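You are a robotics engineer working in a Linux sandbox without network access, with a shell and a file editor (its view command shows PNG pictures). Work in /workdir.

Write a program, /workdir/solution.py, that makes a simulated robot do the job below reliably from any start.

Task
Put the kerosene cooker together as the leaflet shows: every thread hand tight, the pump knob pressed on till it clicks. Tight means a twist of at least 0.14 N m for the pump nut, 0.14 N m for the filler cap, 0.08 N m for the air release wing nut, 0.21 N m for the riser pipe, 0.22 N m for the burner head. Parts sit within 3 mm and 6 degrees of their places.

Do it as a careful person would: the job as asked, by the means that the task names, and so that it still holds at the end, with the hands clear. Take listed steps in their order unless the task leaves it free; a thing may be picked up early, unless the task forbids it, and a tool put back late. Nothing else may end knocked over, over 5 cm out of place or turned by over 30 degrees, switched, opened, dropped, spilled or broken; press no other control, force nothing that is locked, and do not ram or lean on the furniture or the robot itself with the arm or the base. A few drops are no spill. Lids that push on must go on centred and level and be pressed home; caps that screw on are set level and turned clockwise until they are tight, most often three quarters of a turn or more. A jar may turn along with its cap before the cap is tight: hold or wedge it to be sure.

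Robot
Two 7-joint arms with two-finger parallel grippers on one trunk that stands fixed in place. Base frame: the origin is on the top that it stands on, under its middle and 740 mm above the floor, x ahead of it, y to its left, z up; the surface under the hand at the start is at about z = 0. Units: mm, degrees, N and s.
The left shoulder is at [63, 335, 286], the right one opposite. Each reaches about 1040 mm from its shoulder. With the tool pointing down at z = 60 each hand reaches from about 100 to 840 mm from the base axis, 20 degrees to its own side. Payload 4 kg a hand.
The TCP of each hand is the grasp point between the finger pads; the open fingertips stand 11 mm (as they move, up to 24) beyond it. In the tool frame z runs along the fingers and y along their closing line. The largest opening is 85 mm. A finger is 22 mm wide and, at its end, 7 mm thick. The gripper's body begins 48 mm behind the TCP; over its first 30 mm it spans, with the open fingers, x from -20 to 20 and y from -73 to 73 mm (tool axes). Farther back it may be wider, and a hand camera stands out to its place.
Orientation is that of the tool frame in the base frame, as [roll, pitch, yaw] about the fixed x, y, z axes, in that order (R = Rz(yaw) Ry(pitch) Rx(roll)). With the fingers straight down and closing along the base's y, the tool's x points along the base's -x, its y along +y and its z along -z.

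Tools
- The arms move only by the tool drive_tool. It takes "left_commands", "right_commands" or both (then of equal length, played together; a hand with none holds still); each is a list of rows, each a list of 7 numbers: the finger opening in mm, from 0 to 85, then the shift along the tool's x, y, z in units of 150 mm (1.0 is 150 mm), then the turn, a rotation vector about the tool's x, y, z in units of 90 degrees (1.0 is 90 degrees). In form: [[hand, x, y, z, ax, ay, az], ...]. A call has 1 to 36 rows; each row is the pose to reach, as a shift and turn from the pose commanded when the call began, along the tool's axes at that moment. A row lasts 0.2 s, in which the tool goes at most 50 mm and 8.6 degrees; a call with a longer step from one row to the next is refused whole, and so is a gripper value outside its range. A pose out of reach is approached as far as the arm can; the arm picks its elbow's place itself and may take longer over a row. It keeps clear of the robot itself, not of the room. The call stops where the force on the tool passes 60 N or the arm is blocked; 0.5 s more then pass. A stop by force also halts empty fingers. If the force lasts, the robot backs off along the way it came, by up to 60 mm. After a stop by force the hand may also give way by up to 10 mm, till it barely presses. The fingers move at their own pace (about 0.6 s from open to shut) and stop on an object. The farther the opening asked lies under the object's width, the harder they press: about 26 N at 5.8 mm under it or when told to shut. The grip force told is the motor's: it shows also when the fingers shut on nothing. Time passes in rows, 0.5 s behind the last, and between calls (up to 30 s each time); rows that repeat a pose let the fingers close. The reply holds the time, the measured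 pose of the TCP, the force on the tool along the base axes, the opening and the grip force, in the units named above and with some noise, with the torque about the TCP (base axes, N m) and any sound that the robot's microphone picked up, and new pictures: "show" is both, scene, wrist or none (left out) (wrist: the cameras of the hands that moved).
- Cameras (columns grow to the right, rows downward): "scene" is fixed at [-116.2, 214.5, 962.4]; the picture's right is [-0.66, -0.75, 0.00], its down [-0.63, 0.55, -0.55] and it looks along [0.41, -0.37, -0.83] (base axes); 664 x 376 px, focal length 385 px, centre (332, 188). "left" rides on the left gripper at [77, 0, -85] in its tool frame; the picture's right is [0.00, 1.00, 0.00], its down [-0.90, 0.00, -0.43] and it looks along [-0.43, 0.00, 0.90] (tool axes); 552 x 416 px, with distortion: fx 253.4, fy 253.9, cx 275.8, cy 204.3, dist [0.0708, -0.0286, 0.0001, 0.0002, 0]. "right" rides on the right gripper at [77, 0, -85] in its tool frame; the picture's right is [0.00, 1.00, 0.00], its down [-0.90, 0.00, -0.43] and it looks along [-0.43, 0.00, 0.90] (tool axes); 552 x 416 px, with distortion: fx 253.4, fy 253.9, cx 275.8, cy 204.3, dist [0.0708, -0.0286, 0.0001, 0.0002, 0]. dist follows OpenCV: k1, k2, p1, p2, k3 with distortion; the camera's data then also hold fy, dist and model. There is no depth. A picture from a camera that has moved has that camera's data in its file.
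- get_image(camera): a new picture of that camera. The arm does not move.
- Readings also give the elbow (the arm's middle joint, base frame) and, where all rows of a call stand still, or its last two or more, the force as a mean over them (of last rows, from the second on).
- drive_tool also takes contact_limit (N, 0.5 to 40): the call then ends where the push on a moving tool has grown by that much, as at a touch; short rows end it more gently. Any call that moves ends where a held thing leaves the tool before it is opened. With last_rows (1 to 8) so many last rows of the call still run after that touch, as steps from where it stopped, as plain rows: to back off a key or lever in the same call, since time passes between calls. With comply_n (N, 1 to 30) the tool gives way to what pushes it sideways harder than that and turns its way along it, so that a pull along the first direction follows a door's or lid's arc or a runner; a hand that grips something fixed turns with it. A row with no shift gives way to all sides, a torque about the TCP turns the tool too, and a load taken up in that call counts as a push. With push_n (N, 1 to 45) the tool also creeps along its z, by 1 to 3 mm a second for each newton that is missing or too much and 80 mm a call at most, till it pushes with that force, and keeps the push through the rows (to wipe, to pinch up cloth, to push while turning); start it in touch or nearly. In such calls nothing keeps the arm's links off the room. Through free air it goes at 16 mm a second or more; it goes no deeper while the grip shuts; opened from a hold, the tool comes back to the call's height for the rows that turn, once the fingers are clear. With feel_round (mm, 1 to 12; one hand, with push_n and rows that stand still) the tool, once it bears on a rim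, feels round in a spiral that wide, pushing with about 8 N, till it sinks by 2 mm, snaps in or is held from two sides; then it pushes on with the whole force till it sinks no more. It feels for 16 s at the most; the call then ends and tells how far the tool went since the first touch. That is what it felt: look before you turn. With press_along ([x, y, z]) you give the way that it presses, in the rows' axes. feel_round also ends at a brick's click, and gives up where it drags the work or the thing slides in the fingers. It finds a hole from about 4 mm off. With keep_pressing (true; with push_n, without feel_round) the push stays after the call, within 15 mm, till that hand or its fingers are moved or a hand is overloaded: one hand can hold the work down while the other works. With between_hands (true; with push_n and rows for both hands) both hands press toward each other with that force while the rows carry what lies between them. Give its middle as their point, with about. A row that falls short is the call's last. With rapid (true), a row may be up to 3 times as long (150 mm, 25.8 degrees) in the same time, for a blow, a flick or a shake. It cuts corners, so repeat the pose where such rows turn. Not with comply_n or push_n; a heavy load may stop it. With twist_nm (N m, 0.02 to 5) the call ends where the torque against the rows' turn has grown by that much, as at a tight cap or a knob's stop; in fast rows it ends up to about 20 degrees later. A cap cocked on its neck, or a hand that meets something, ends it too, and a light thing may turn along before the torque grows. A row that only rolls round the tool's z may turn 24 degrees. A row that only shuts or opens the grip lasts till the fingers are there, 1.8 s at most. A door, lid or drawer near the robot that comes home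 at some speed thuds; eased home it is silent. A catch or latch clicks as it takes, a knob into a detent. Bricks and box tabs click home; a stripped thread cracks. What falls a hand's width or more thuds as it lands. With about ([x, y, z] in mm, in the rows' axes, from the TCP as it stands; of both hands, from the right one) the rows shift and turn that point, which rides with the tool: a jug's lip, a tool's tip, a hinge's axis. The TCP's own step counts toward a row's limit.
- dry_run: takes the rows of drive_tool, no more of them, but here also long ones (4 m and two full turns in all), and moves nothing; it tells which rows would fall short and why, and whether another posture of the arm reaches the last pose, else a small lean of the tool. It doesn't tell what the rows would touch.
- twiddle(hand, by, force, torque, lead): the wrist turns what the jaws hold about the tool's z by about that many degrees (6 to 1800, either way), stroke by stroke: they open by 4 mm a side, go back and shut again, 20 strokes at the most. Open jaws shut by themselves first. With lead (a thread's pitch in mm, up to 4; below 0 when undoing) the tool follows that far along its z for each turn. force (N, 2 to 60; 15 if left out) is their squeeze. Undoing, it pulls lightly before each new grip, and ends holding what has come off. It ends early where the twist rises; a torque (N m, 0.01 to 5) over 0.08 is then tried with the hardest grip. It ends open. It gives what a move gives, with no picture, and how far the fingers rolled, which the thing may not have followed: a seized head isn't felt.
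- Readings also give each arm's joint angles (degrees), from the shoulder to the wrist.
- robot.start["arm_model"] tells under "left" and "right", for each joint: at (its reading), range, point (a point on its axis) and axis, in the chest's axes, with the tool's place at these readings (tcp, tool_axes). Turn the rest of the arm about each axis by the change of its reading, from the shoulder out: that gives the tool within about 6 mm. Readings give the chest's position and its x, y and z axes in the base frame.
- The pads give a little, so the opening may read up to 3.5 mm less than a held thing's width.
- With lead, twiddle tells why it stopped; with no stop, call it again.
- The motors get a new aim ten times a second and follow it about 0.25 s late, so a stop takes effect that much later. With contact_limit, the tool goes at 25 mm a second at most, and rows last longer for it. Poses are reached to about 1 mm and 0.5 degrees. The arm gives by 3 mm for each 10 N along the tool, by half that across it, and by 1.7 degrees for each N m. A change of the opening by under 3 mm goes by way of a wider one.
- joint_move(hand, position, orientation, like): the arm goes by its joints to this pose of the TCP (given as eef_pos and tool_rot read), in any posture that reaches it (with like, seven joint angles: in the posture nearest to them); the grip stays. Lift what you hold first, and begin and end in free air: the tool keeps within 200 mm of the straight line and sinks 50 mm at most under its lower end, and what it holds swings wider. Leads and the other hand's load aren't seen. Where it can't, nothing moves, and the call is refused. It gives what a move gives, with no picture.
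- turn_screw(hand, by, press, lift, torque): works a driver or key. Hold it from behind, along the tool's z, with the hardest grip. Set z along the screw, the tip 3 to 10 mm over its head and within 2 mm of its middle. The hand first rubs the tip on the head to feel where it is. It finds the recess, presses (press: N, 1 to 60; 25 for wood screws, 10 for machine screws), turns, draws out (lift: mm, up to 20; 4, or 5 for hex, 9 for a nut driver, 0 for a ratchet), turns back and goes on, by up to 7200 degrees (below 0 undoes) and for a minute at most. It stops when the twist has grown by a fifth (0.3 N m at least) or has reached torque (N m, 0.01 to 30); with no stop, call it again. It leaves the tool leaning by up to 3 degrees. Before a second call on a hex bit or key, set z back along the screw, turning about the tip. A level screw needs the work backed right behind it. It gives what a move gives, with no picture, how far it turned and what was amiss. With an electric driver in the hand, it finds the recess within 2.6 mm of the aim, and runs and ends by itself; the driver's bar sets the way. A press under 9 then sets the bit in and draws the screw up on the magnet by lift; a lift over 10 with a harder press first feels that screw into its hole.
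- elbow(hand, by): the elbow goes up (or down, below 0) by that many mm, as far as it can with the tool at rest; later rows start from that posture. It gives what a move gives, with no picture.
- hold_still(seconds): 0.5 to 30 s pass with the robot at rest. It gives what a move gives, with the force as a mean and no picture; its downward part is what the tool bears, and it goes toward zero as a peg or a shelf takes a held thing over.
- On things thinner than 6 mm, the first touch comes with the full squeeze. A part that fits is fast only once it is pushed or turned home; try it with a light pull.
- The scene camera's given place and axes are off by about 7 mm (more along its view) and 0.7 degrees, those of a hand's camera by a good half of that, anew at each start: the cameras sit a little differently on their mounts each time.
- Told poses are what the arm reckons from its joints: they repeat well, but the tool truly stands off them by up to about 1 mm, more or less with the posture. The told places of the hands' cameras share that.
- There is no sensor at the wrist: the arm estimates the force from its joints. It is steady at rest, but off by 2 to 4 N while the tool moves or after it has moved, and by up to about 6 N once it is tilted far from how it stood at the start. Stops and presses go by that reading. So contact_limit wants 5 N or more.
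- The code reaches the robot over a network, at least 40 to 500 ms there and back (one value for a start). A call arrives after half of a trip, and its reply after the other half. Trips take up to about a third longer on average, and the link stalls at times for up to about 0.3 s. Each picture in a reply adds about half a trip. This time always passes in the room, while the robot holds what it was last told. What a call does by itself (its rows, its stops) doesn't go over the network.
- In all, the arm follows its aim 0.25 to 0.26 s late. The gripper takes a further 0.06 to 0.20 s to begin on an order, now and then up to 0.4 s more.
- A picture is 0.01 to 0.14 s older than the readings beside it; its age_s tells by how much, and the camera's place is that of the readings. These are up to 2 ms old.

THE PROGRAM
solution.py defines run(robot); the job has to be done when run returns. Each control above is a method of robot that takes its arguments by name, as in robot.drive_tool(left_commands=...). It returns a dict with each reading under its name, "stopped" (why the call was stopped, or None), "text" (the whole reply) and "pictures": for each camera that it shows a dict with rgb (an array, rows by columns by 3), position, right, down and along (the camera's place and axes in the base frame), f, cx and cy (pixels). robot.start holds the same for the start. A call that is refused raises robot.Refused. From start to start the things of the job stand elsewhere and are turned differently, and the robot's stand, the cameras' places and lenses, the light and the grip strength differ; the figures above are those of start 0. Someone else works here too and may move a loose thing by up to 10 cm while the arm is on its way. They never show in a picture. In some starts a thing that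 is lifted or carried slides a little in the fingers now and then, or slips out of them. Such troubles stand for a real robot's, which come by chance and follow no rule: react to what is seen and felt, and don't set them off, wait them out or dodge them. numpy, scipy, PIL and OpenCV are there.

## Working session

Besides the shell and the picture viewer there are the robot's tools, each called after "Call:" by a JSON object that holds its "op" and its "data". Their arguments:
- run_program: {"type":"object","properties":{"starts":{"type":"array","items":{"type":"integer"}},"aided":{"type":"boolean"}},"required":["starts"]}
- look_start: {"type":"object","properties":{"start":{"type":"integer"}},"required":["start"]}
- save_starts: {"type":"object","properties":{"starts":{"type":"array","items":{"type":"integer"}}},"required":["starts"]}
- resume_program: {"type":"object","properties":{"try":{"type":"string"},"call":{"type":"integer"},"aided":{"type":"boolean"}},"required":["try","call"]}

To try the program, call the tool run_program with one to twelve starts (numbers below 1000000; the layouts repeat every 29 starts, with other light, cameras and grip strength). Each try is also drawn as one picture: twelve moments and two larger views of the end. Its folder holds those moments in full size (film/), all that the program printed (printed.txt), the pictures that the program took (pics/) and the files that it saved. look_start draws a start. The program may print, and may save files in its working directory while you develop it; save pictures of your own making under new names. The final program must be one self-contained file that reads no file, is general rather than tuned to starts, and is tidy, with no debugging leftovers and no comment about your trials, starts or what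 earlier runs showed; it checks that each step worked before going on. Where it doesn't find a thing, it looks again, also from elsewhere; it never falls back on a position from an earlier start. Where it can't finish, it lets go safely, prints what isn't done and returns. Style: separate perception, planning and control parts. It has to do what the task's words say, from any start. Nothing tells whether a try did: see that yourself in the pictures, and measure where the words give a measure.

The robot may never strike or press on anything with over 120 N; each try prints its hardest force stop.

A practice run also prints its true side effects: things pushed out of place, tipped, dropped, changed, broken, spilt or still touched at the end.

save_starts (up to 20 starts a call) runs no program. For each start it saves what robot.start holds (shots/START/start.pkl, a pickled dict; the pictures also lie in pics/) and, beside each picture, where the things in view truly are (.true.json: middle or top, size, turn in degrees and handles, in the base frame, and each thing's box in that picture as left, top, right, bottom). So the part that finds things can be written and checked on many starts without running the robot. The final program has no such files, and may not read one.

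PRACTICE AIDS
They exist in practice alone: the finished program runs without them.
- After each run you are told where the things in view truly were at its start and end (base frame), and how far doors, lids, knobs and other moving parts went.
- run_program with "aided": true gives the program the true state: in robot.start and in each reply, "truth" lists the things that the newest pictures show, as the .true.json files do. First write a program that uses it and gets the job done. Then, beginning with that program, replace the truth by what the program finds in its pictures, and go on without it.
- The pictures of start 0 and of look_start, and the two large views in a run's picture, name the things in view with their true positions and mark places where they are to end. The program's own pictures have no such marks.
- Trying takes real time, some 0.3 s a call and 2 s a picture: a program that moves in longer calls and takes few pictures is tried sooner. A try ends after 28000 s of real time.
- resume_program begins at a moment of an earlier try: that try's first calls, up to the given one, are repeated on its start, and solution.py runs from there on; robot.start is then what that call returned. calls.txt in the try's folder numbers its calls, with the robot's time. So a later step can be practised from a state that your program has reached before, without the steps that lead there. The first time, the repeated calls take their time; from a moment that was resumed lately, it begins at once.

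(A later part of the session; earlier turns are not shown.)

```bash
cd /workdir; cat src/n_job.py
```

```text
# =============================================================================
# Control: putting the cooker together
# =============================================================================

SQUEEZE = 8.0           # how far under a part's width the fingers are told to shut
FIRM_TWIST = 0.3        # N m: more than any thread needs, and less than turns the tank along
PECKS = (0, 1.8, -1.8, 3.6, -3.6)   # where along the pads to try a part that lands on a rim
ATTEMPTS = 24           # how often a part may be picked up or looked for


class Job:
    """Carries out the steps of the leaflet."""

    def __init__(self, robot):
        self.bench = Bench(robot)
        self.planner = Planner(self.bench.room, [arm.linkage for arm in self.bench.arms])
        self.arm = self.bench.arms[0]   # the arm that worked last
        self.goal = self.arm.aim        # and where it was sent

    def carry_out(self, step):
        """Fetch the part for a step and mount it; after a setback, find it again and start over."""
        lost, staged, self.planner.shunned = None, False, []
        for _ in range(ATTEMPTS):
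            try:
                self.put_back(self.arm)
                thing, lost = self.locate(step, lost), None
                if not step.needs_force and self.is_seated(thing, step):
                    return self.bench.count_as_fitted(thing)
                plan = self.take(thing, step, staged)
                if plan.spot is None:
                    return self.mount(self.arm, step)
                self.set_down(self.arm, plan.spot)
                staged = True
            except Setback as setback:
                print(f"{step.kind.name}: {setback}")
                self.planner.shunned.append((self.arm.linkage, self.goal))
                lost, staged = lost if setback.spot is None else setback.spot, False
        raise Impasse(f"the {step.kind.name} could not be mounted")

    def approach(self, arm, pose):
        self.arm, self.goal = arm, pose
        self.bench.travel(arm, pose)

    def locate(self, step, lost):
        """Find the part for a step; one that was lost at a spot over its seat may have dropped onto that."""
        if lost is None:
            return self.bench.likeliest_loose(step.kind) or self.bench.search(step.kind)
        seat = self.seat_of(step)[:3, 3]
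        if max(flat_distance(lost, seat), flat_distance(self.arm.aim[:3, 3], seat)) < 50 + step.kind.radius:
            self.back_off(self.arm, step.kind.holds[0].width + SEAT_GAP)
            seen = self.inspect_seat(self.arm, step)
            if seen.quality > LIKELY or credible(seen) and not step.thread:
                self.bench.room.add(seen)
                return seen
            if seen.quality > FAINT and not step.needs_force and self.is_seated(seen, step):
                self.bench.doubts.append(seen)
        return self.bench.search(step.kind, lost)

    def plan(self, thing, step, staged):
        """How to take a part; one that was set down for a better grip shouldn't be set down the same way again."""
        for most_tilt in [tilt_of(thing.pose) - 45] * staged + [tilt_of(thing.pose) + 10]:
            plan = self.planner.choose(thing, step, self.bench.tank.pose, most_tilt, self.arm.linkage)
            if plan:
                return plan
        self.bench.replace(thing, None)
        raise Setback("there is no way to take it", thing.middle)

    def take(self, thing, step, staged):
        """Close in on a part, looking at it on the way, and lift it; tell the plan."""
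        for allowed in (6, 6, 9, 12):
            plan = self.plan(thing, step, staged)
            arm, part = self.bench.arm_of(plan.linkage), plan.part
            self.approach(arm, self.planner.stand_off(arm.linkage, part @ plan.grip.pose).pose)
            arm.grip(plan.grip.hold.width + PICK_GAP)
            for nearer in (False, True):
                if nearer:
                    arm.glide(part @ plan.grip.pose @ shift(z=-45))
                thing = self.bench.confirm(arm, thing)
                part = turned_like(thing.kind, thing.pose, plan.part)
                if pose_gap(part, plan.part, thing.kind.radius) > allowed:
                    break
            else:
                self.lift(arm, thing, part, plan.grip)
                return plan
        raise Setback("the pictures of it don't agree")

    def lift(self, arm, thing, part, grip):
        tool, opening = part @ grip.pose, arm.opening
        arrived = not arm.probe(tool, 10, pace=5) or pose_gap(arm.pose, tool, 0) < 2
        if arrived and lies_flat(thing, self.bench.room.things):
            arm.probe(shift(z=-7) @ tool, 5, pace=1)
            arm.glide(shift(z=0.5) @ arm.aim)
        if arrived:
            arm.grip(grip.hold.width - SQUEEZE)
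        if not arrived or not arm.holds(grip.hold) or arm.width > grip.hold.width + 2.5:
            arm.grip(opening)
            arm.glide(tool @ shift(z=-60))
            self.bench.replace(thing, None)
            complaint = "the fingers didn't close on it" if arrived else "the hand met something on the way to it"
            raise Setback(complaint, thing.middle)
        error = (inverse(arm.pose) @ part - inverse(grip.pose))[:3, 3]
        arm.load = Load(thing.kind, grip, shift(error[0], 0, error[2]) @ inverse(grip.pose), part)
        self.bench.room.remove(thing)
        above = raised(arm.linkage, tool, self.planner.lift_needed(thing.kind, part))
        arm.glide((above or self.planner.stand_off(arm.linkage, tool)).pose, 20)

    def check_hold(self, arm):
        """Look at the part in a hand, which may have slid; tell the view."""
        view = arm.look().mask_fingers()
        seen = find_in_hand(view, arm.load.kind, arm.load.held, self.bench.room.things)
        if seen.quality > DOUBTFUL:
            arm.load.held = seen.pose
        return view

    def back_off(self, arm, opening):
        """Let go, and draw the hand back."""
        arm.load = None
        if arm.opening < opening:
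            arm.grip(opening)
        if posture(arm.linkage, arm.aim @ shift(z=-45)):
            arm.glide(arm.aim @ shift(z=-45), 15)

    def lower(self, arm, height, give, offsets=(0,)):
        """Lower the held part until it rests within `give` of a height, trying it at some offsets along the pads."""
        start, aside = arm.aim, unit(np.cross(arm.aim[:3, 1], Z))

        def excess():
            return (arm.pose @ arm.load.held)[2, 3] - height

        for offset in offsets:
            if offset:
                arm.glide(shift(z=start[2, 3] - arm.aim[2, 3]) @ arm.aim, 8)
                arm.glide(shift(*offset * aside) @ start)
            goal = shift(z=-excess() - 7) @ arm.aim
            rests = arm.probe(goal, 6) or pose_gap(arm.pose, goal, 0) > 3.5
            if excess() <= give:
                return rests
        return False

    def set_down(self, arm, spot):
        """Stand the held part on the table, or a rod in its hole."""
        load, in_hole = arm.load, arm.load.kind in RODS and tilt_of(spot) < 30
        self.approach(arm, shift(z=45) @ spot @ inverse(load.held))
        self.check_hold(arm)
        arm.glide(shift(z=38 if in_hole else 8) @ spot @ inverse(load.held))
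        self.lower(arm, spot[2, 3], 15, PECKS if in_hole else (0,))
        self.bench.room.add(Thing(load.kind, spot))
        self.back_off(arm, load.grip.hold.width + SEAT_GAP)

    def put_back(self, arm):
        """Return what a failed attempt has left in a hand, turning the hand as it was when it took it."""
        load = arm.load
        if load:
            spot = pose_of(load.origin[:3, 3], (load.origin @ load.grip.pose @ load.held)[:3, :3])
            lowest = [carry(pose, load.kind.hull)[:, 2].min() for pose in (load.origin, spot)]
            self.set_down(arm, shift(z=lowest[0] - lowest[1]) @ spot)

    def mount(self, arm, step):
        opening = arm.load.grip.hold.width + SEAT_GAP
        spin, sweep = self.insert(arm, step)
        screwing = step.thread and Screwing(arm, step, spin, sweep)
        if screwing:
            self.screw_home(screwing)
        elif step.needs_force:
            self.click_home(arm)
        self.back_off(arm, opening)
        seen = self.inspect_seat(arm, step)
        seated = self.is_seated(seen, step)
        if screwing and seen.quality > LIKELY and not seated:
            self.return_to(screwing, seen)
            screwing.undo()
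        if not step.needs_force and not (credible(seen) and seated):
            raise Setback("it doesn't sit in its place", seen.middle)
        as_felt = Thing(step.kind, self.seat_of(step) @ turn(Z, spin))
        self.bench.count_as_fitted(seen if seen.quality > LIKELY and seated else as_felt)

    def screw_home(self, screwing):
        """Tighten a part; where the fingers lose it and it stays on its thread, take hold of it there again."""
        seen = None
        for least in (DOUBTFUL, DOUBTFUL, FAIR, LIKELY):
            try:
                if seen:
                    self.return_to(screwing, seen)
                    screwing.take_hold(screwing.angle)
                return screwing.tighten()
            except Setback:
                if screwing.is_off:
                    raise
                self.back_off(screwing.arm, screwing.opening)
                seen = self.inspect_seat(screwing.arm, screwing.step)
                if seen.quality < least:
                    raise
        raise Impasse(f"the {screwing.step.kind.name} can't be screwed home")

    def return_to(self, screwing, seen):
        """Put the open fingers around a part that is on its thread."""
        arm, tool = screwing.arm, screwing.rejoin(self.seat_of(screwing.step), seen.pose)
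        self.approach(arm, tool @ shift(z=-45))
        arm.grip(screwing.opening)
        if arm.probe(tool, 10, pace=5):
            raise Setback("the hand met something on the way to it", seen.middle)

    def align(self, arm, step):
        """Bring the held part to just above what it goes onto; tell its turn there and the sweep of a stroke."""
        load, tank = arm.load, self.bench.tank

        def tool(height):
            return tank.pose @ shift(*step.at, step.entry + height) @ turn(Z, spin) @ inverse(load.held)

        for _ in range(4):
            slid = pose_gap(inverse(load.held), load.grip.pose, 30) > 3
            grip = Grip(load.grip.hold, inverse(load.held), 1) if slid else load.grip
            cost, spin, sweep = self.planner.seating(arm.linkage, grip, step, tank.pose)
            if cost == math.inf:
                raise Setback("this grip can't seat it")
            self.approach(arm, tool(HOVER))
            for height, lower, allowed in ((HOVER, 7, 6), (7, 2.5, 2.5)):
                view = self.check_hold(arm)
                self.bench.sight_cooker(view, [(load.kind.solids, view.tool @ load.held)])
                if pose_gap(arm.aim, tool(height), 20) > allowed:
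                    break
                arm.glide(tool(lower), 8)
            else:
                return spin, sweep
        raise Setback("it can't be lined up")

    def insert(self, arm, step):
        """Lower the held part until it rests on its seat or thread; tell its turn and the sweep of a stroke."""
        for by_feel in (False, False, True, True):
            spin, sweep = self.align(arm, step)
            start = arm.aim
            if self.lower(arm, step.rest, step.give, (0,) if by_feel else PECKS):
                return spin, sweep
            if by_feel:
                arm.feel_round()
                if self.lower(arm, step.rest, step.give):
                    return spin, sweep
            arm.glide(shift(z=start[2, 3] - arm.aim[2, 3] + 10) @ arm.aim, 8)
        raise Setback("it doesn't go on")

    def click_home(self, arm):
        for force in (18, 30):
            arm.probe(shift(z=-16) @ arm.aim, force)
            if any("snap" in sound for sound in arm.sounds[-4:]):
                return
        arm.glide(shift(z=30) @ arm.aim, 8)
        raise Setback("it doesn't click")

    def seat_of(self, step):
        return self.bench.tank.pose @ step.place

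    def is_seated(self, thing, step):
        return np.linalg.norm((thing.pose - self.seat_of(step))[:3, 3]) < 2.5 and tilt_of(thing.pose) < 5

    def inspect_seat(self, arm, step):
        """The part as it sits on the cooker; while there is doubt, look at it from other sides too."""
        room, views = self.bench.room, []
        seen = expected = Thing(step.kind, self.seat_of(step), 0.0)
        at_hand = [arm.look().mask_fingers()] if flat_distance(arm.aim[:3, 3], expected.middle) < 130 else []
        around = self.bench.views_around(expected.middle, step.seat + step.kind.height + 70)
        room.add(expected)
        try:
            for view in itertools.chain(at_hand, around):
                views.append(view)
                self.bench.sight_cooker(view, [expected.body])
                seen = find_on_cooker(views, step.kind, self.seat_of(step), room.apart_from(expected))
                if seen.quality > LIKELY and self.is_seated(seen, step):
                    break
        finally:
            room.remove(expected)
        return seen

    def stand_clear(self):
        """Put down what a hand still holds, and take both hands away from the work."""
        for arm in self.bench.arms:
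            try:
                self.put_back(arm)
                if self.bench.tank:
                    self.bench.make_way(arm, beads([self.bench.tank.middle, self.bench.tank.middle + 500 * Z]))
            except Setback as setback:
                print(f"while standing clear: {setback}")


class Screwing:
    """Turns a part that rests on its thread, stroke by stroke."""

    def __init__(self, arm, step, spin, sweep):
        self.arm, self.step, self.load, self.hold = arm, step, arm.load, arm.load.grip.hold
        self.first, self.last, self.angle, self.turned = spin, spin - sweep, spin, 0.0
        part = arm.aim @ arm.load.held
        self.frame = shift(*part[:3, 3]) @ turn(Z, heading(part[:3, 0]) - spin)
        self.grip, self.opening = inverse(arm.load.held), turning_width(step.kind, self.hold) + SEAT_GAP
        self.needed, self.is_off = 360 * step.thread.travel / step.thread.pitch, False

    def sunk(self, turned):
        return shift(z=-np.clip(turned, 0, self.needed) * self.step.thread.pitch / 360) @ self.frame

    def stroke(self, end, limit=FIRM_TWIST):
        """Turn the part until an angle or a twist is reached, and let go of it; tell whether it resisted."""
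        arm, turned = self.arm, self.turned + self.angle - end
        poses = arc(shift(z=-0.5) @ self.sunk(turned), self.grip, self.angle, end, gently=turned > self.needed - 120)
        stopped = arm.drive(poses + poses[-1:], twist_nm=limit)
        if stopped:
            middle = (self.angle + end) / 2
            end = middle + heading((inverse(self.frame @ turn(Z, middle)) @ arm.aim @ inverse(self.grip))[:3, 0])
        self.turned, self.angle, twist = self.turned + self.angle - end, end, arm.twist
        arm.load = None
        arm.grip(self.opening)
        return stopped or twist - arm.twist > limit

    def take_hold(self, start):
        """Turn the open hand back to an angle, or as far as a flat part allows, and close it again."""
        arm, period = self.arm, self.step.kind.period
        if not self.hold.is_round:
            start = self.angle + period * int((start - self.angle) / period + 0.03 * np.sign(start - self.angle))
        self.grip, self.frame[2, 3] = self.load.grip.pose, self.step.rest
        poses = arc(self.sunk(self.turned), self.grip, self.angle, start)
        stopped = arm.drive(straight_line(arm.aim, poses[0], 10) + poses[1:], self.hold.width - SQUEEZE)
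        self.angle, self.load.held = start, inverse(self.grip)
        if stopped or not arm.holds(self.hold):
            raise Setback("the fingers lost it between two strokes", self.frame[:3, 3])
        arm.load = self.load

    def tighten(self):
        """Go on until the part resists at the end of its thread.

        A round part may lag behind the pads, and a twist may be felt where there is none, so it has to resist twice."""
        stops, resisted = [], False
        lag, early, proofs = (90, 12, 2) if self.hold.is_round else (-1, 1, 1)
        while self.turned < self.needed + 720:
            overdue = self.turned > self.needed + lag
            sweep = 15 if overdue and not self.hold.is_round else 40 if resisted else 360
            limit = self.step.thread.tight + 0.06 if overdue else FIRM_TWIST
            resisted = self.stroke(max(self.last, self.angle - sweep), limit)
            if resisted:
                stops.append(self.turned)
            is_stuck = len(stops) > 2 and stops[-1] - stops[-3] < 25
            if is_stuck or sum(stop > self.needed - early for stop in stops) == proofs:
                return None if self.turned > 0.6 * self.needed else self.undo()
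            self.take_hold(self.first)
        self.pull("the thread didn't catch")

    def rejoin(self, seat, part):
        """Go by the poses at which the seat and the part on it are seen now; tell that of the tool for taking hold."""
        behind = self.first - heading(seat[:3, :3].T @ part[:3, 0])
        self.frame, self.grip = shift(z=self.step.thread.travel) @ seat, self.load.grip.pose
        self.angle = self.first if self.hold.is_round else self.first - behind % self.step.kind.period
        return self.sunk(self.turned) @ turn(Z, self.angle) @ self.grip

    def pull(self, complaint):
        """Pull lightly at the part: it is a setback if it comes off; if it stays, let go of it."""
        arm, start = self.arm, self.arm.aim
        if not arm.probe(shift(z=self.step.entry + 10 - (start @ self.load.held)[2, 3]) @ start, 7):
            self.is_off = True
            raise Setback(complaint)
        arm.load = None
        arm.drive([start], self.opening)

    def undo(self):
        """Unscrew a part that has jammed, and lift it off."""
        self.turned = min(self.turned, self.needed)
        for _ in range(2 + int((self.turned + 100) / (self.first - self.last))):
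            self.take_hold(self.last)
            self.stroke(self.first, 2 * FIRM_TWIST)
        self.take_hold(self.angle)
        self.pull("it jammed on the thread")
        raise Impasse(f"the {self.step.kind.name} neither goes home nor comes off")


def run(robot):
    job, steps = Job(robot), list(STEPS)
    try:
        job.bench.survey()
        while steps:
            job.carry_out(steps[0])
            print(f"{steps.pop(0).kind.name}: done")
    except (Setback, Impasse) as trouble:
        print(f"Stopped: {trouble}. Not done: {', '.join(step.kind.name for step in steps)}.")
    job.stand_clear()
```

```bash
cd /workdir; sed -n 366,392p runs/031_start114/log.txt | cut -c1-260; echo; sed -n 251,365p runs/031_start126/log.txt | cut -c1-220
```

```text
1327.7 #507 == inner burner cap cpu 153 mem 489 06:03:40
1327.7 #507   plan ('R', np.float64(11.3), 'lean 58', (array([ 500., -620.,    0.]), 0)) 4.3s
1344.2 #511   went right [ 561.5 -535.7  129.7] 2 tres 0.0 [-18.  68.   2.  32.   6. 111.  15.]
1345.9 #513   find_again v105 urner cap q0.50 n388 [ 478.7 -528.9   13.2] t89.6 moved [ 0.   0.  -0.2]  3.4s
1345.9 #513   followed urner cap q0.50 n388 [ 478.7 -528.9   13.2] t89.6 4
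1351.5 #515   find_again v106 urner cap q0.56 n370 [ 478.6 -529.1   13.2] t89.8 moved [-0.1 -0.2 -0. ]  3.3s
1351.5 #515   followed urner cap q0.56 n370 [ 478.6 -529.1   13.2] t89.8 4
1357.6 #516   probe 10 False left 0.4 part  [0.7, -1.7, 0.6]
1360.5 #518   lifted 26.7 41.8 [-18.9  -0.   28.6]
1372.4 #521   went right [ 485.8 -620.    76.2] 3 tres 11492.0 [-62.  50.  -1. 128.  62. -56.  -1.]
1373.2 #522   find_in_hand v107 q0.57 n76 d[-0.1  0.1 -0.1] r[-0. -0. -0.] at [ 499.5 -620.6   55. ]  0.2s
1376.4 #524   probe 6 True left 8.9 part [ 501.  -619.8    1.4] [-0.8, -1.4, -1.0]
1378.6 #526   plan ('R', np.float64(2.4), 'lean 0', None) 1.5s
1386.4 #527   went left [ 59.9 630.1 335. ] 1 tres 0.0 [-78.  -2.  12. 103.   0.  78.   0.]
1386.4 #527 SETBACK the right arm has no free way None travel<approach<take
1386.4 #527   plan ('R', np.float64(3.8), 'lean 0', None) 0.9s
1391.5 #528   went left [ 59.9 630.1 335. ] 1 tres 0.0 [-78.  -2.  12. 103.   0.  78.   0.]
1391.5 #528 SETBACK the right arm has no free way None travel<approach<take
1391.5 #528   plan ('R', np.float64(4.8), 'lean 0', None) 1.5s
1397.9 #529   went left [ 59.9 630.1 335. ] 1 tres 0.0 [-78.  -2.  12. 103.   0.  78.   0.]
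1397.9 #529 SETBACK the right arm has no free way None travel<approach<take
1397.9 #529   plan ('R', np.float64(6.2), 'lean 0', None) 1.2s
1403.0 #530   went left [ 59.9 630.1 335. ] 1 tres 0.0 [-78.  -2.  12. 103.   0.  78.   0.]
1403.0 #530 SETBACK the right arm has no free way None travel<approach<take
1403.0 #530   plan ('R', np.float64(7.6), 'lean 0', None) 2.6s
1410.1 #531   went left [ 59.9 630.1 335. ] 1 tres 0.0 [-78.  -2.  12. 103.   0.  78.   0.]
1410.1 #531 SETBACK the right arm has no free way None travel<approach<take

1095.5 #396 == priming dish cpu 97 mem 293 05:55:21
1095.5 #396   plan ('R', np.float64(8.9), 'lean 35', (array([ -20., -630.,    0.]), 0)) 1.4s
1107.9 #399   went right [ 163.7 -487.9  123.2] 1 tres 0.0 [-79.  28.   2. 126. -17.  60. -12.]
1110.2 #401   find_again v74 ming dish q0.45 n227 [ 182.5 -415.6    6.4] t0.0 moved [-0.4  0.4 -0. ]  0.1s
1110.2 #401   followed ming dish q0.45 n227 [ 182.5 -415.6    6.4] t0.0 1
1112.8 #403   find_again v75 ming dish q0.46 n551 [ 182.8 -415.4    6.2] t0.0 moved [ 0.2  0.3 -0.2]  0.2s
1112.8 #403   followed ming dish q0.46 n551 [ 182.8 -415.4    6.2] t0.0 2
1115.7 #404   probe 10 False left 0.4 part  [2.2, -0.3, -1.1]
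1120.4 #406   lifted 50.7 28.4 [ 9.6 -0.  24. ]
1123.1 #407   went right [ -20.  -635.9   70.2] 1 tres 0.0 [-98.  46.   2.  98.   5.  71.   7.]
1124.0 #408   find_in_hand v76 q0.75 n285 d[-0.4 -0.2 -0.3] r[ 0. -0. -0.] at [ -19.4 -629.7   51.7]  0.4s
1127.9 #410   probe 6 True left 7.5 part [ -20.3 -629.8    0.3] [0.5, 0.0, -1.4]
1130.6 #412   plan ('R', np.float64(1.4), 'lean 0', None) 0.8s
1134.0 #413   went right [ -20.  -630.   142.2] 1 tres 0.0 [-101.   15.    5.  125.   -2.   40.    2.]
1136.1 #415   find_again v77 ming dish q0.66 n234 [ -20.5 -630.9    6.3] t0.0 moved [-0.5 -0.9 -0. ]  0.2s
1136.1 #415   followed ming dish q0.66 n234 [ -20.5 -630.9    6.3] t0.0 1
1138.8 #417   find_again v78 ming dish q0.74 n562 [ -20.6 -630.9    6.2] t0.0 moved [-0.1  0.  -0.2]  0.2s
1138.8 #417   followed ming dish q0.74 n562 [ -20.6 -630.9    6.2] t0.0 2
1141.9 #418   probe 10 False left 0.9 part  [-0.2, -0.4, -0.7]
1145.1 #420   lifted 52.1 28.2 [ 0.6 -0.  22. ]
1149.2 #421 STOPPED right stopped (right hand): the held thing left the tool; the commanded pose is now the measured one [ 245.2 -604.8  221.4] [-2.3, -0.7, 0.4]
1150.3 #422 SETBACK it slipped out of the fingers [  68.3 -622.1  128.1] call<swing<follow<travel<approach<align<insert<mou
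1150.3 #422 SEARCH priming dish [  68.3 -622.1  128.1]
1153.1 #423   went right [  68.3 -622.1  210. ] 1 tres 0.0 [-82.   5.   7. 121.  -1.  54.   1.]
1162.4 #426   went right [  68.3 -622.1  210. ] 1 tres 0.0 [-87.   5.   1. 121.  -0.  54. 121.]
1163.3 #427   small 0.9s 
      ming dish q0.53 n355 [ 167.7 -715.5   14.2] t0.0
1163.3 #427   plan ('R', np.float64(4.0), 'lean 0', None) 1.3s
1172.9 #428   went right [ 167.7 -715.5  150.1] 1 tres 0.0 [-72.  24.   3. 109.  -2.  48.   1.]
1175.2 #430   find_again v81 ming dish q0.47 n235 [ 169.3 -717.3   14.1] t0.0 moved [ 1.6 -1.9 -0.1]  0.1s
1175.2 #430   followed ming dish q0.47 n235 [ 169.3 -717.3   14.1] t0.0 1
1177.8 #432   find_again v82 ming dish q0.42 n561 [ 169.2 -716.9   14.1] t0.0 moved [-0.1  0.4 -0. ]  0.2s
1177.8 #432   find_again v82 ming dish q0.38 n328 [ 169.  -716.9   14.2] t0.0 moved [-0.3  0.4  0. ]  0.1s
1177.8 #432   followed ming dish q0.42 n561 [ 169.2 -716.9   14.1] t0.0 2
1181.1 #433   probe 10 False left 1.0 part  [-0.8, -0.1, -0.6]
1184.3 #435   lifted 50.7 28.2 [-0.4 -0.  21.4]
1194.8 #437   went right [ 326.4 -434.8  198.5] 2 tres 0.0 [ -26.    6.   -4.  123.    1.   51. -133.]
1195.8 #438   find_in_hand v83 q0.31 n327 d[ 0.3 -0.1  0.2] r[0. 0. 0.] at [ 326.5 -434.8  183.3]  0.4s
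1195.8 #438   find_cooker v83 q0.61 n604 d[-0.1  0.3  0. ] at [ 326.7 -434.3    0.1] 176.1  0.2s
1198.7 #440   find_in_hand v84 q0.38 n329 d[0.3 0.2 0.2] r[-0. -0.  0.] at [ 326.3 -434.3  165.3]  0.5s
1198.7 #440   find_cooker v84 q0.60 n583 d[ 0.2 -0.1  0. ] at [ 326.9 -434.4    0.1] 176.1  0.2s
1203.5 #442   probe 6 False left 0.6 part [ 327.  -434.7  131.8] [-1.3, -0.1, -1.1]
1210.3 #445   went right [ 327.2 -434.4  198.9] 2 tres 0.0 [ -20.    6.    2.  123.   -0.   51. -132.]
1211.3 #446   find_in_hand v85 q0.33 n339 d[ 0.  -0.2  1.3] r[ 0. -0. -0.] at [ 327.  -434.8  182. ]  0.4s
1211.3 #446   find_cooker v85 q0.62 n604 d[ 0.2 -0.1 -0. ] at [ 327.1 -434.4    0. ] 176.1  0.2s
1214.3 #448   find_in_hand v86 q0.34 n337 d[ 0.  -0.1  0. ] r[ 0.  0. -0.] at [ 326.8 -434.7  165.6]  0.5s
1214.3 #448   find_cooker v86 q0.62 n577 d[-0.3  0.1  0. ] at [ 326.8 -434.3    0.1] 176.1  0.2s
1219.2 #450   probe 6 False left 0.8 part [ 327.1 -433.8  131.6] [-0.3, 1.7, 0.5]
1225.9 #453   went right [ 327.  -434.1  200.2] 2 tres 0.0 [ -18.    5.    4.  123.   -0.   52. -132.]
1226.8 #454   find_in_hand v87 q0.32 n334 d[0.2 0.  0.1] r[ 0. -0.  0.] at [ 326.5 -434.9  183.3]  0.4s
1226.8 #454   find_cooker v87 q0.62 n603 d[-0.   0.  -0.1] at [ 326.8 -434.3    0. ] 176.1  0.2s
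1229.8 #456   find_in_hand v88 q0.35 n334 d[ 0. -0.  0.] r[ 0. -0. -0.] at [ 326.8 -433.8  165.1]  0.5s
1229.8 #456   find_cooker v88 q0.62 n583 d[ 0.2 -0.   0. ] at [ 326.9 -434.3    0. ] 176.1  0.2s
1234.7 #458   probe 6 False left 0.2 part [ 327.  -434.2  131.4] [-2.5, -0.5, -1.2]
1240.9 #459 STOPPED right stopped in row 2 (right hand): it sank and bears again, or is held from two sides; the commanded pose is now the measured one [ 325.7 -434.2  150.2] [-0.6, 0.7, 0.3]
1240.9 #459   felt [ 325.7 -434.2  150.2] {'stopped': 'stopped in row 2 (right hand): it sank and bears again, or is held from two sides; the commanded pose is now the measured one', "right joints allow a turn about the 
1242.2 #460   probe 6 False left 0.2 part [ 325.7 -434.9  132. ] [-1.8, -0.7, -1.5]
1249.0 #463   went right [ 327.4 -433.9  200.3] 2 tres 0.0 [ -17.    5.    5.  123.   -1.   51. -132.]
1249.9 #464   find_in_hand v89 q0.33 n333 d[ 0. -0. -0.] r[ 0. -0. -0.] at [ 327.6 -434.3  183.4]  0.5s
1249.9 #464   find_cooker v89 q0.62 n610 d[ 0.1  0.1 -0. ] at [ 327.  -434.2    0. ] 176.1  0.2s
1253.0 #466   find_in_hand v90 q0.36 n333 d[-0. -0. -0.] r[ 0. -0. -0.] at [ 325.6 -434.4  165.6]  0.6s
1253.0 #466   find_cooker v90 q0.61 n578 d[-0.2 -0.1  0. ] at [ 326.8 -434.3    0.1] 176.1  0.3s
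1258.0 #468   probe 6 False left 0.2 part [ 326.8 -434.3  131.9] [-0.4, 0.0, -1.4]
1265.3 #469 STOPPED right stopped in row 2 (right hand): it sank and bears again, or is held from two sides; the commanded pose is now the measured one [ 326.9 -435.4  149.8] [0.3, 1.1, -1.0]
1265.3 #469   felt [ 326.9 -435.4  149.8] {'stopped': 'stopped in row 2 (right hand): it sank and bears again, or is held from two sides; the commanded pose is now the measured one', "right joints allow a turn about the 
1266.6 #470   probe 6 False left 0.4 part [ 325.9 -435.7  132.1] [-0.9, 0.1, -2.1]
1268.4 #471 SETBACK it doesn't go on None insert<mount
1278.8 #473   went right [ 169.  -716.4   76. ] 2 tres 0.0 [-74.  32.   0. 113.  -1.  35.  -0.]
1279.7 #474   find_in_hand v91 q0.41 n338 d[0.  0.1 5.4] r[-0.  0.  0.] at [ 169.4 -716.4   54. ]  0.4s
1283.7 #476   probe 6 True left 4.4 part [ 169.  -717.9    6. ] [-1.4, 0.8, 0.9]
1287.1 #478   plan ('R', np.float64(6.0), 'lean 0', None) 2.3s
1290.8 #479   went right [ 169.2 -716.9  150. ] 1 tres 0.0 [-73.  24.   2. 108.  -1.  48.   0.]
1292.9 #481   find_again v92 ming dish q0.48 n233 [ 169.1 -718.3   14.1] t0.0 moved [-0.1 -1.3 -0.1]  0.1s
1292.9 #481   followed ming dish q0.48 n233 [ 169.1 -718.3   14.1] t0.0 1
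1295.5 #483   find_again v93 ming dish q0.42 n561 [ 169.1 -718.    14.1] t0.0 moved [-0.   0.3  0. ]  0.2s
1295.5 #483   find_again v93 ming dish q0.36 n329 [ 168.9 -718.    14.1] t0.0 moved [-0.2  0.3  0.1]  0.1s
1295.5 #483   followed ming dish q0.42 n561 [ 169.1 -718.    14.1] t0.0 2
1298.4 #484   probe 10 False left 0.4 part  [-0.6, 1.7, 0.0]
1301.7 #486   lifted 50.4 22.4 [ 0.4 -0.  22.1]
1308.1 #488   went right [ 326.4 -434.5  199.1] 2 tres 0.0 [-26.   6.  -4. 123.   0.  51.  47.]
1309.0 #489   find_in_hand v94 q0.41 n330 d[-5.4 -0.1  4.9] r[0.  2.4 0. ] at [ 321.8 -437.2  178.6]  0.6s
1309.0 #489   find_cooker v94 q0.63 n610 d[-0.2 -0.2 -0.1] at [ 326.6 -434.5   -0. ] 176.2  0.3s
1315.0 #491   went right [ 330.1 -429.5  203.8] 2 tres 0.0 [-17.   6.   1. 122.   2.  53.  73.]
1316.0 #492   find_in_hand v95 q0.41 n329 d[0.  0.  0.1] r[ 0.  0. -0.] at [ 326.7 -434.3  182.9]  0.6s
1316.0 #492   find_cooker v95 q0.65 n616 d[ 0.2  0.1 -0. ] at [ 326.8 -434.5   -0. ] 176.1  0.3s
1319.3 #494   find_in_hand v96 q0.40 n331 d[-0.  -0.1  0.1] r[-0.  0.  0.] at [ 326.6 -434.7  165.6]  0.5s
1319.3 #494   find_cooker v96 q0.63 n632 d[-0.  0.  0.] at [ 326.8 -434.5   -0. ] 176.2  0.1s
1324.1 #496   probe 6 True left 5.2 part [ 327.1 -434.4  136.7] [-0.4, 0.0, 1.4]
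1328.0 #499   find_cooker v97 q0.67 n620 d[ 0.1 -0.2  0.1] at [ 326.9 -434.7    0. ] 176.1  0.3s
1328.0 #499   find_on_cooker v97 ming dish q0.15 n299 [ 326.7 -435.   146.3] t0.3 d[-0.2 -0.3  0.9]  0.1s
1332.1 #500   went right [ 326.8 -434.5  221.7] 1 tres 0.0 [-22.   4.  -0. 120.   0.  56. 120.]
1334.3 #502   find_cooker v98 q0.65 n616 d[-0.2  0.2 -0.1] at [ 326.7 -434.5   -0. ] 176.1  0.3s
1334.3 #502   find_on_cooker v98 ming dish q0.14 n600 [ 326.8 -434.7  146.5] t0.2 d[ 0.1 -0.2  1.2]  0.2s
1342.0 #503   went right [ 326.8 -434.5  221.7] 1 tres 0.0 [-16.   3.   6. 121.  -0.  56.   1.]
1342.9 #504   find_cooker v99 q0.68 n633 d[-0.   0.3  0.1] at [ 326.7 -434.2    0.1] 176.1  0.2s
1342.9 #504   find_on_cooker v99 ming dish q0.13 n892 [ 326.8 -434.2  146.6] t0.4 d[ 0.1 -0.   1.1]  0.2s
1350.4 #505   went right [ 326.8 -434.5  221.7] 1 tres 0.0 [ -19.    3.    3.  121.   -0.   56. -119.]
1351.4 #506   find_cooker v100 q0.66 n584 d[ 0.3 -0.  -0.1] at [ 327.  -434.2    0. ] 176.1  0.2s
1351.4 #506   find_on_cooker v100 ming dish q0.13 n1165 [ 326.8 -433.8  146. ] t0.2 d[-0.2  0.3  0.6]  0.4s
1351.4 #506 SETBACK it doesn't sit in its place [ 326.8 -433.8  146. ] mount
1354.4 #508   find_cooker v101 q0.65 n542 d[ 0.3  0.  -0. ] at [ 327.2 -434.2   -0. ] 176.1  0.4s
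1354.4 #508   find_on_cooker v101 ming dish q0.14 n236 [ 327.4 -434.5  145.4] t0.1 d[ 0.2 -0.3  0.1]  0.2s
1356.3 #509   went right [ 327.  -434.2  221.7] 1 tres 0.0 [ -19.    3.    3.  120.   -0.   56. -119.]
1357.2 #510   find_cooker v102 q0.66 n586 d[-0.6 -0.1  0. ] at [ 326.7 -434.3    0. ] 176.1  0.3s
1357.2 #510   find_on_cooker v102 ming dish q0.15 n521 [ 326.5 -433.9  145.5] t0.2 d[-0.1  0.4  0.2]  0.2s
1365.0 #511   went right [ 327.  -434.2  221.7] 1 tres 0.0 [-23.   4.  -2. 120.   0.  56.  -0.]
1365.9 #512   find_cooker v103 q0.67 n636 d[-0.2 -0.   0. ] at [ 326.5 -434.4    0. ] 176.1  0.3s
1365.9 #512   find_on_cooker v103 ming dish q0.13 n809 [ 326.4 -433.9  145.9] t0.3 d[-0.1  0.4  0.5]  0.3s
1373.8 #513   went right [ 327.  -434.2  221.7] 1 tres 0.0 [-28.   4.  -7. 120.   1.  56. 120.]
1374.8 #514   find_cooker v104 q0.66 n618 d[ 0.  -0.3 -0.1] at [ 326.5 -434.6   -0. ] 176.1  0.3s
1374.8 #514   find_on_cooker v104 ming dish q0.13 n1108 [ 326.5 -434.2  146.2] t0.2 d[-0.   0.4  0.9]  0.2s
1374.8 #514 SEARCH priming dish [ 326.8 -433.8  146. ]
1376.8 #515   went right [ 326.8 -433.8  210. ] 1 tres 0.0 [-28.   5.  -7. 121.   1.  54. 119.]
1385.0 #517   went right [ 326.8 -433.8  210. ] 1 tres 0.0 [-20.   4.   2. 122.  -0.  54.   1.]
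1385.9 #518   small 1.5s 
```

```bash
cd /workdir; cat src/m_bench.py
```

```text
# =============================================================================
# Control: getting about, and keeping track of where things are
# =============================================================================


class Bench:
    """Both arms in their room."""

    AHEAD = np.array([400.0, 0.0, 0.0])     # where the search for the work begins

    def __init__(self, robot):
        self.arms = [Arm(robot, side) for side in ("left", "right")]
        self.room = Room([arm.linkage.foot for arm in self.arms])
        self.cameras, self.tank = [], None
        self.fitted = {}    # the parts on the cooker, each with its pose on the tank
        self.mirages = []   # accounts of parts that a near look didn't bear out
        self.doubts = []    # accounts that it neither bore out nor refuted

    def arm_of(self, linkage):
        return next(arm for arm in self.arms if arm.linkage is linkage)

    def partner(self, arm):
        return next(other for other in self.arms if other is not arm)

    def route(self, arm, goal):
        return plan_route(self.room, arm.linkage, arm.posture, goal, arm.opening, arm.cargo, self.partner(arm).outline)

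    def park(self, arm, goals):
        """Bring an arm to the first of some postures to which it has a safe way."""
        for goal in goals[:6]:
            route = self.route(arm, goal)
            if not route.blocked and route.trespass < 10:
                return arm.follow(route)

    def make_way(self, arm, busy):
        """Move an arm aside if that brings it clearly farther from some points."""
        def crowding(joints):
            return np.sum(np.maximum(0, 1 - cdist(skeleton(arm.linkage, joints)[0][14:], busy).min(1) / 330) ** 2)

        arm.lift_elbow()
        wanted = 0.7 * crowding(arm.joints) - 0.1
        goals = [goal for goal in parkings(self.room, arm.linkage, self.partner(arm).linkage)
                 if crowding(goal.joints) < wanted]
        goals.sort(key=lambda goal: crowding(goal.joints) + abs(goal.joints[0] - arm.joints[0]) / 300)
        self.park(arm, goals)

    def travel(self, arm, pose, daring=True):
        """Bring a tool to a pose, with the other arm out of the way; only a daring move may graze unseen space."""
        goal, partner = posture(arm.linkage, pose), self.partner(arm)
        if goal is None:
            raise Setback(f"the {arm.side} arm can't reach the place")
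        arm.lift_elbow()
        way = np.linspace(arm.joints, goal.joints, 5)
        self.make_way(partner, np.concatenate([skeleton(arm.linkage, joints)[0][14:] for joints in way]))
        route = self.route(arm, goal)
        if route.blocked and daring:
            self.park(partner, parkings(self.room, partner.linkage, arm.linkage))
            route = self.route(arm, goal)
        if route.blocked and daring:
            stops = parkings(self.room, arm.linkage, partner.linkage)
            self.park(arm, sorted(stops, key=lambda stop: abs(stop.joints[0] - arm.joints[0])))
            route = self.route(arm, goal)
        if route.blocked or route.trespass > 10 and not daring:
            raise Setback(f"the {arm.side} arm has no free way")
        arm.follow(route)

    def look(self, arm):
        view = arm.look().mask_fingers()
        self.room.carve(view)
        self.room.refresh()
        return view

    def view_from(self, arm, pose):
        """A picture from a pose, or None if the hand can't get there safely."""
        goal = posture(arm.linkage, pose)
        if goal is None or not is_free(self.room, arm.linkage, goal, self.partner(arm).linkage):
            return None
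        try:
            self.travel(arm, pose, daring=False)
            if arm.opening < 85:
                arm.grip(85)
            return self.look(arm)
        except Setback:
            return None

    def explore(self, coverage, middle, radius, count, thorough=False):
        """Take up to so many pictures of the table around a point, each from where it adds most."""
        views = []
        for _ in range(count):
            for linkage, pose in coverage.ranked(middle, radius, thorough):
                view = self.view_from(self.arm_of(linkage), pose)
                if view:
                    coverage.add(view, linkage)
                    views.append(view)
                    break
            else:
                break
        return views

    def first_views(self, arm):
        """Look around on the spot, and learn from the pictures how the camera sits and how it sees the table."""
        roll, views = turn(Z, -60 * np.sign(arm.joints[6] * arm.linkage.signs[6])), []
        for opening in (85, 45, 12):
            arm.drive(straight_line(arm.aim, arm.aim @ roll, 1) if views else [], opening)
            views.append(arm.look())
        calibrate_on_pads(views)
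        arm.lens.learn_table([view.mask_fingers() for view in views])
        for view in views:
            self.room.carve(view)
        self.room.refresh()
        self.cameras.append((arm.linkage, views[0]))
        return views

    def views_around(self, point, height, arms=None):
        """Pictures of a point from up to three sides, each taken only when it is asked for."""
        def effort(arm):
            return abs(flat_distance(arm.linkage.foot, point) - 450) + 0.4 * flat_distance(arm.aim[:3, 3], point)

        sides = []
        for arm, rise in itertools.product(arms or sorted(self.arms, key=effort), (0, 90)):
            out = (point - arm.linkage.foot) * [1, 1, 0]
            stand = arm.linkage.foot + unit(out) * np.clip(np.linalg.norm(out), 260, 640) + (height + rise) * Z
            rolls = sorted((-120, 0, 120), key=lambda roll: abs(roll + arm.joints[6] * arm.linkage.signs[6]))
            for side in heading(out) + np.array(rolls) if flat_distance(stand, point) < 130 else ():
                is_new = all(abs(wrapped(side - other)) > 65 for other in sides)
                view = is_new and self.view_from(arm, hand_down(stand, side))
                if view:
                    sides.append(side)
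                    yield view

    def tank_views(self, arm):
        """Look at the tank from all around, and correct the camera's mount by it."""
        views = list(self.views_around(self.tank.middle, 175, [arm]))
        if len(views) > 1:
            self.tank.pose = calibrate_on_tank(views, self.tank.pose, self.room.apart_from(self.tank))
        return views

    def survey(self):
        """Find the tank and everything that belongs to it."""
        views = [view for arm in self.arms for view in self.first_views(arm)]
        coverage = Coverage(self.room, self.cameras, views)
        for radius in (450, 600, 800):
            views += self.explore(coverage, self.AHEAD, radius, 5)
            self.tank = find_large(views, Chart(views, self.AHEAD, radius + 150, 5.0), TANK, [])
            if self.tank and self.tank.quality > LIKELY:
                break
        else:
            raise Impasse("the tank is nowhere to be seen")
        self.room.add(self.tank)
        views += self.explore(coverage, self.tank.middle, 600, 12)
        self.list_large(views, (BOARD, RACK, PAN_SUPPORT), self.tank.middle, 750)
        for arm in self.arms:
            views += self.tank_views(arm)
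        self.list_large(views, (BOARD, RACK, PAN_SUPPORT), self.tank.middle, 750)
        self.list_small(views, SMALL_PARTS, self.tank.middle, 630)
        for thing in sorted(self.loose(*SMALL_PARTS), key=lambda thing: -thing.quality):
            self.settle(views, thing.kind, self.tank.middle, 630)

    def loose(self, *kinds):
        return [thing for thing in self.room.things if thing.kind in kinds and thing not in self.fitted]

    def list_large(self, views, kinds, middle, radius):
        """Find some large things anew around a point, and the rods with their holder."""
        chart = Chart(views, middle, radius, 5.0)
        for kind in kinds:
            rods = [rod for rod in self.loose(*RODS) if kind is RACK and in_rack(rod, self.room.things)]
            stale = self.loose(kind) + rods
            scenery = [thing for thing in self.room.things if thing not in stale]
            found = find_large(views, chart, kind, scenery, [thing.pose for thing in self.loose(kind)])
            least = np.clip(0.8 * max((thing.quality for thing in stale), default=0), DOUBTFUL, LIKELY)
            if found and found.quality > least:
                self.room.remove(*stale)
                self.room.add(found, *(find_rods(views, found, scenery + [found], stale) if kind is RACK else ()))

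    def list_small(self, views, kinds, middle, radius):
        """Find some small parts anew around a point."""
        self.room.remove(*self.loose(*kinds))
        chart = Chart(views, middle, radius)
        for thing in find_small(views, chart, kinds, self.room.things, self.room.open_ground(), self.mirages):
            self.room.add(thing, *stand_under(thing, self.room.things))

    def likeliest_loose(self, kind):
        return max(self.loose(kind), key=lambda thing: thing.quality, default=None)

    def replace(self, thing, seen, least=0.0):
        """Put a new account of a part in the place of the old, and tell it; without a good one, that was a mirage."""
        self.room.remove(thing)
        if seen and seen.quality > least:
            self.room.add(seen, *stand_under(seen, self.room.things))
            return seen
        self.mirages.append(thing)
        if seen and seen.quality > max(DOUBTFUL, least - 0.08):
            self.doubts.append(seen)
        return None

    def scrutinise(self, thing, least=FAIR):
        """Look at a doubtful part from near by; tell it if it proves real, or may be where no camera gets near."""
        views, seen = (), thing
        for view in self.views_around(thing.middle, max(130, thing.points[:, 2].max() + 50)):
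            views += (view,)
            seen = find_again(views, thing, self.room.apart_from(thing))
            if seen.quality > SURE and seen.is_level or len(views) > 1 and not 0.2 < seen.quality < SURE:
                break
        seen = Thing(seen.kind, seen.pose, seen.quality, seen.edges, views)
        return self.replace(thing, seen, least if views else least - 0.08)

    def settle(self, views, kind, middle, radius):
        """The small part listed from some pictures; if a near look refutes it, the next best takes its place."""
        for _ in range(3):
            thing = self.likeliest_loose(kind)
            if not thing or thing.quality > SURE and thing.is_level or self.scrutinise(thing):
                return self.likeliest_loose(kind)
            self.list_small(views, [kind], middle, radius)
        return None

    def recognise(self, views, kind, middle, radius):
        """The part of a kind that pictures around a point show, or None."""
        if kind in SMALL_PARTS:
            self.list_small(views, [kind], middle, radius)
            return self.settle(views, kind, middle, radius)
        self.list_large(views, [RACK if kind in RODS else kind], middle, radius + RACK.radius)
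        stray = kind in RODS and find_stray_rod(views, kind, middle, radius + kind.radius, self.room.things)
        if stray and credible(stray) and not in_rack(stray, self.room.things):
            self.room.add(stray)
            stray = self.scrutinise(stray, SURE - 0.05)
            if stray:
                return stray
        found = self.likeliest_loose(kind)
        is_near = found and flat_distance(found.middle, middle) < radius + kind.radius
        return found if is_near and credible(found) else None

    def search(self, kind, spot=None):
        """Look for a part around the spot where it was lost, if there is one, and then all over the table.

        Only where all that shows nothing does a doubtful sighting count."""
        coverage, views = Coverage(self.room, self.cameras, []), []
        stages = [(self.tank.middle, 650, 12), (self.tank.middle, 800, 8)]
        if spot is not None:
            views += itertools.islice(self.views_around(spot, 210), 2)
            stages = [(spot, 150, 0), (spot, 330, 5), *stages]
        for middle, radius, count in stages:
            views += self.explore(coverage, middle, radius, count, thorough=True)
            found = views and self.recognise(views, kind, middle, radius)
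            if found:
                return found
        found = likeliest(thing for thing in self.doubts if thing.kind is kind)
        if not found:
            raise Impasse(f"the {kind.name} is nowhere to be seen")
        self.doubts.remove(found)
        self.room.add(found)
        return found

    def confirm(self, arm, thing):
        """The part as it shows from a hand that is closing in on it; at a new place it has to show more clearly."""
        seen = follow_up(self.look(arm), thing, self.room.apart_from(thing))
        unmoved = bool(seen) and np.linalg.norm(seen.middle - thing.middle) < 4
        least = min(LIKELY - 0.05 - 0.1 * thing.quality, 0.8 * thing.quality if thing.views else 1)
        if not self.replace(thing, seen, least if unmoved else LIKELY):
            raise Setback("it isn't where it was seen", thing.middle)
        seen.quality = max(seen.quality, unmoved * thing.quality)
        return seen

    def count_as_fitted(self, thing):
        self.fitted[thing] = inverse(self.tank.pose) @ thing.pose
        self.room.remove(thing)
        self.room.add(thing)

    def sight_cooker(self, view, in_front):
        """Bring the pose of the tank and of all that is on it up to date."""
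        parts = [(thing.kind, place) for thing, place in self.fitted.items()]
        found = find_cooker(view, self.tank.pose, parts, in_front)
        if found.quality < DOUBTFUL:
            raise Setback("the cooker can't be made out")
        self.tank.pose = found.pose
        for thing, place in self.fitted.items():
            thing.pose = found.pose @ place
        self.room.refresh()
```

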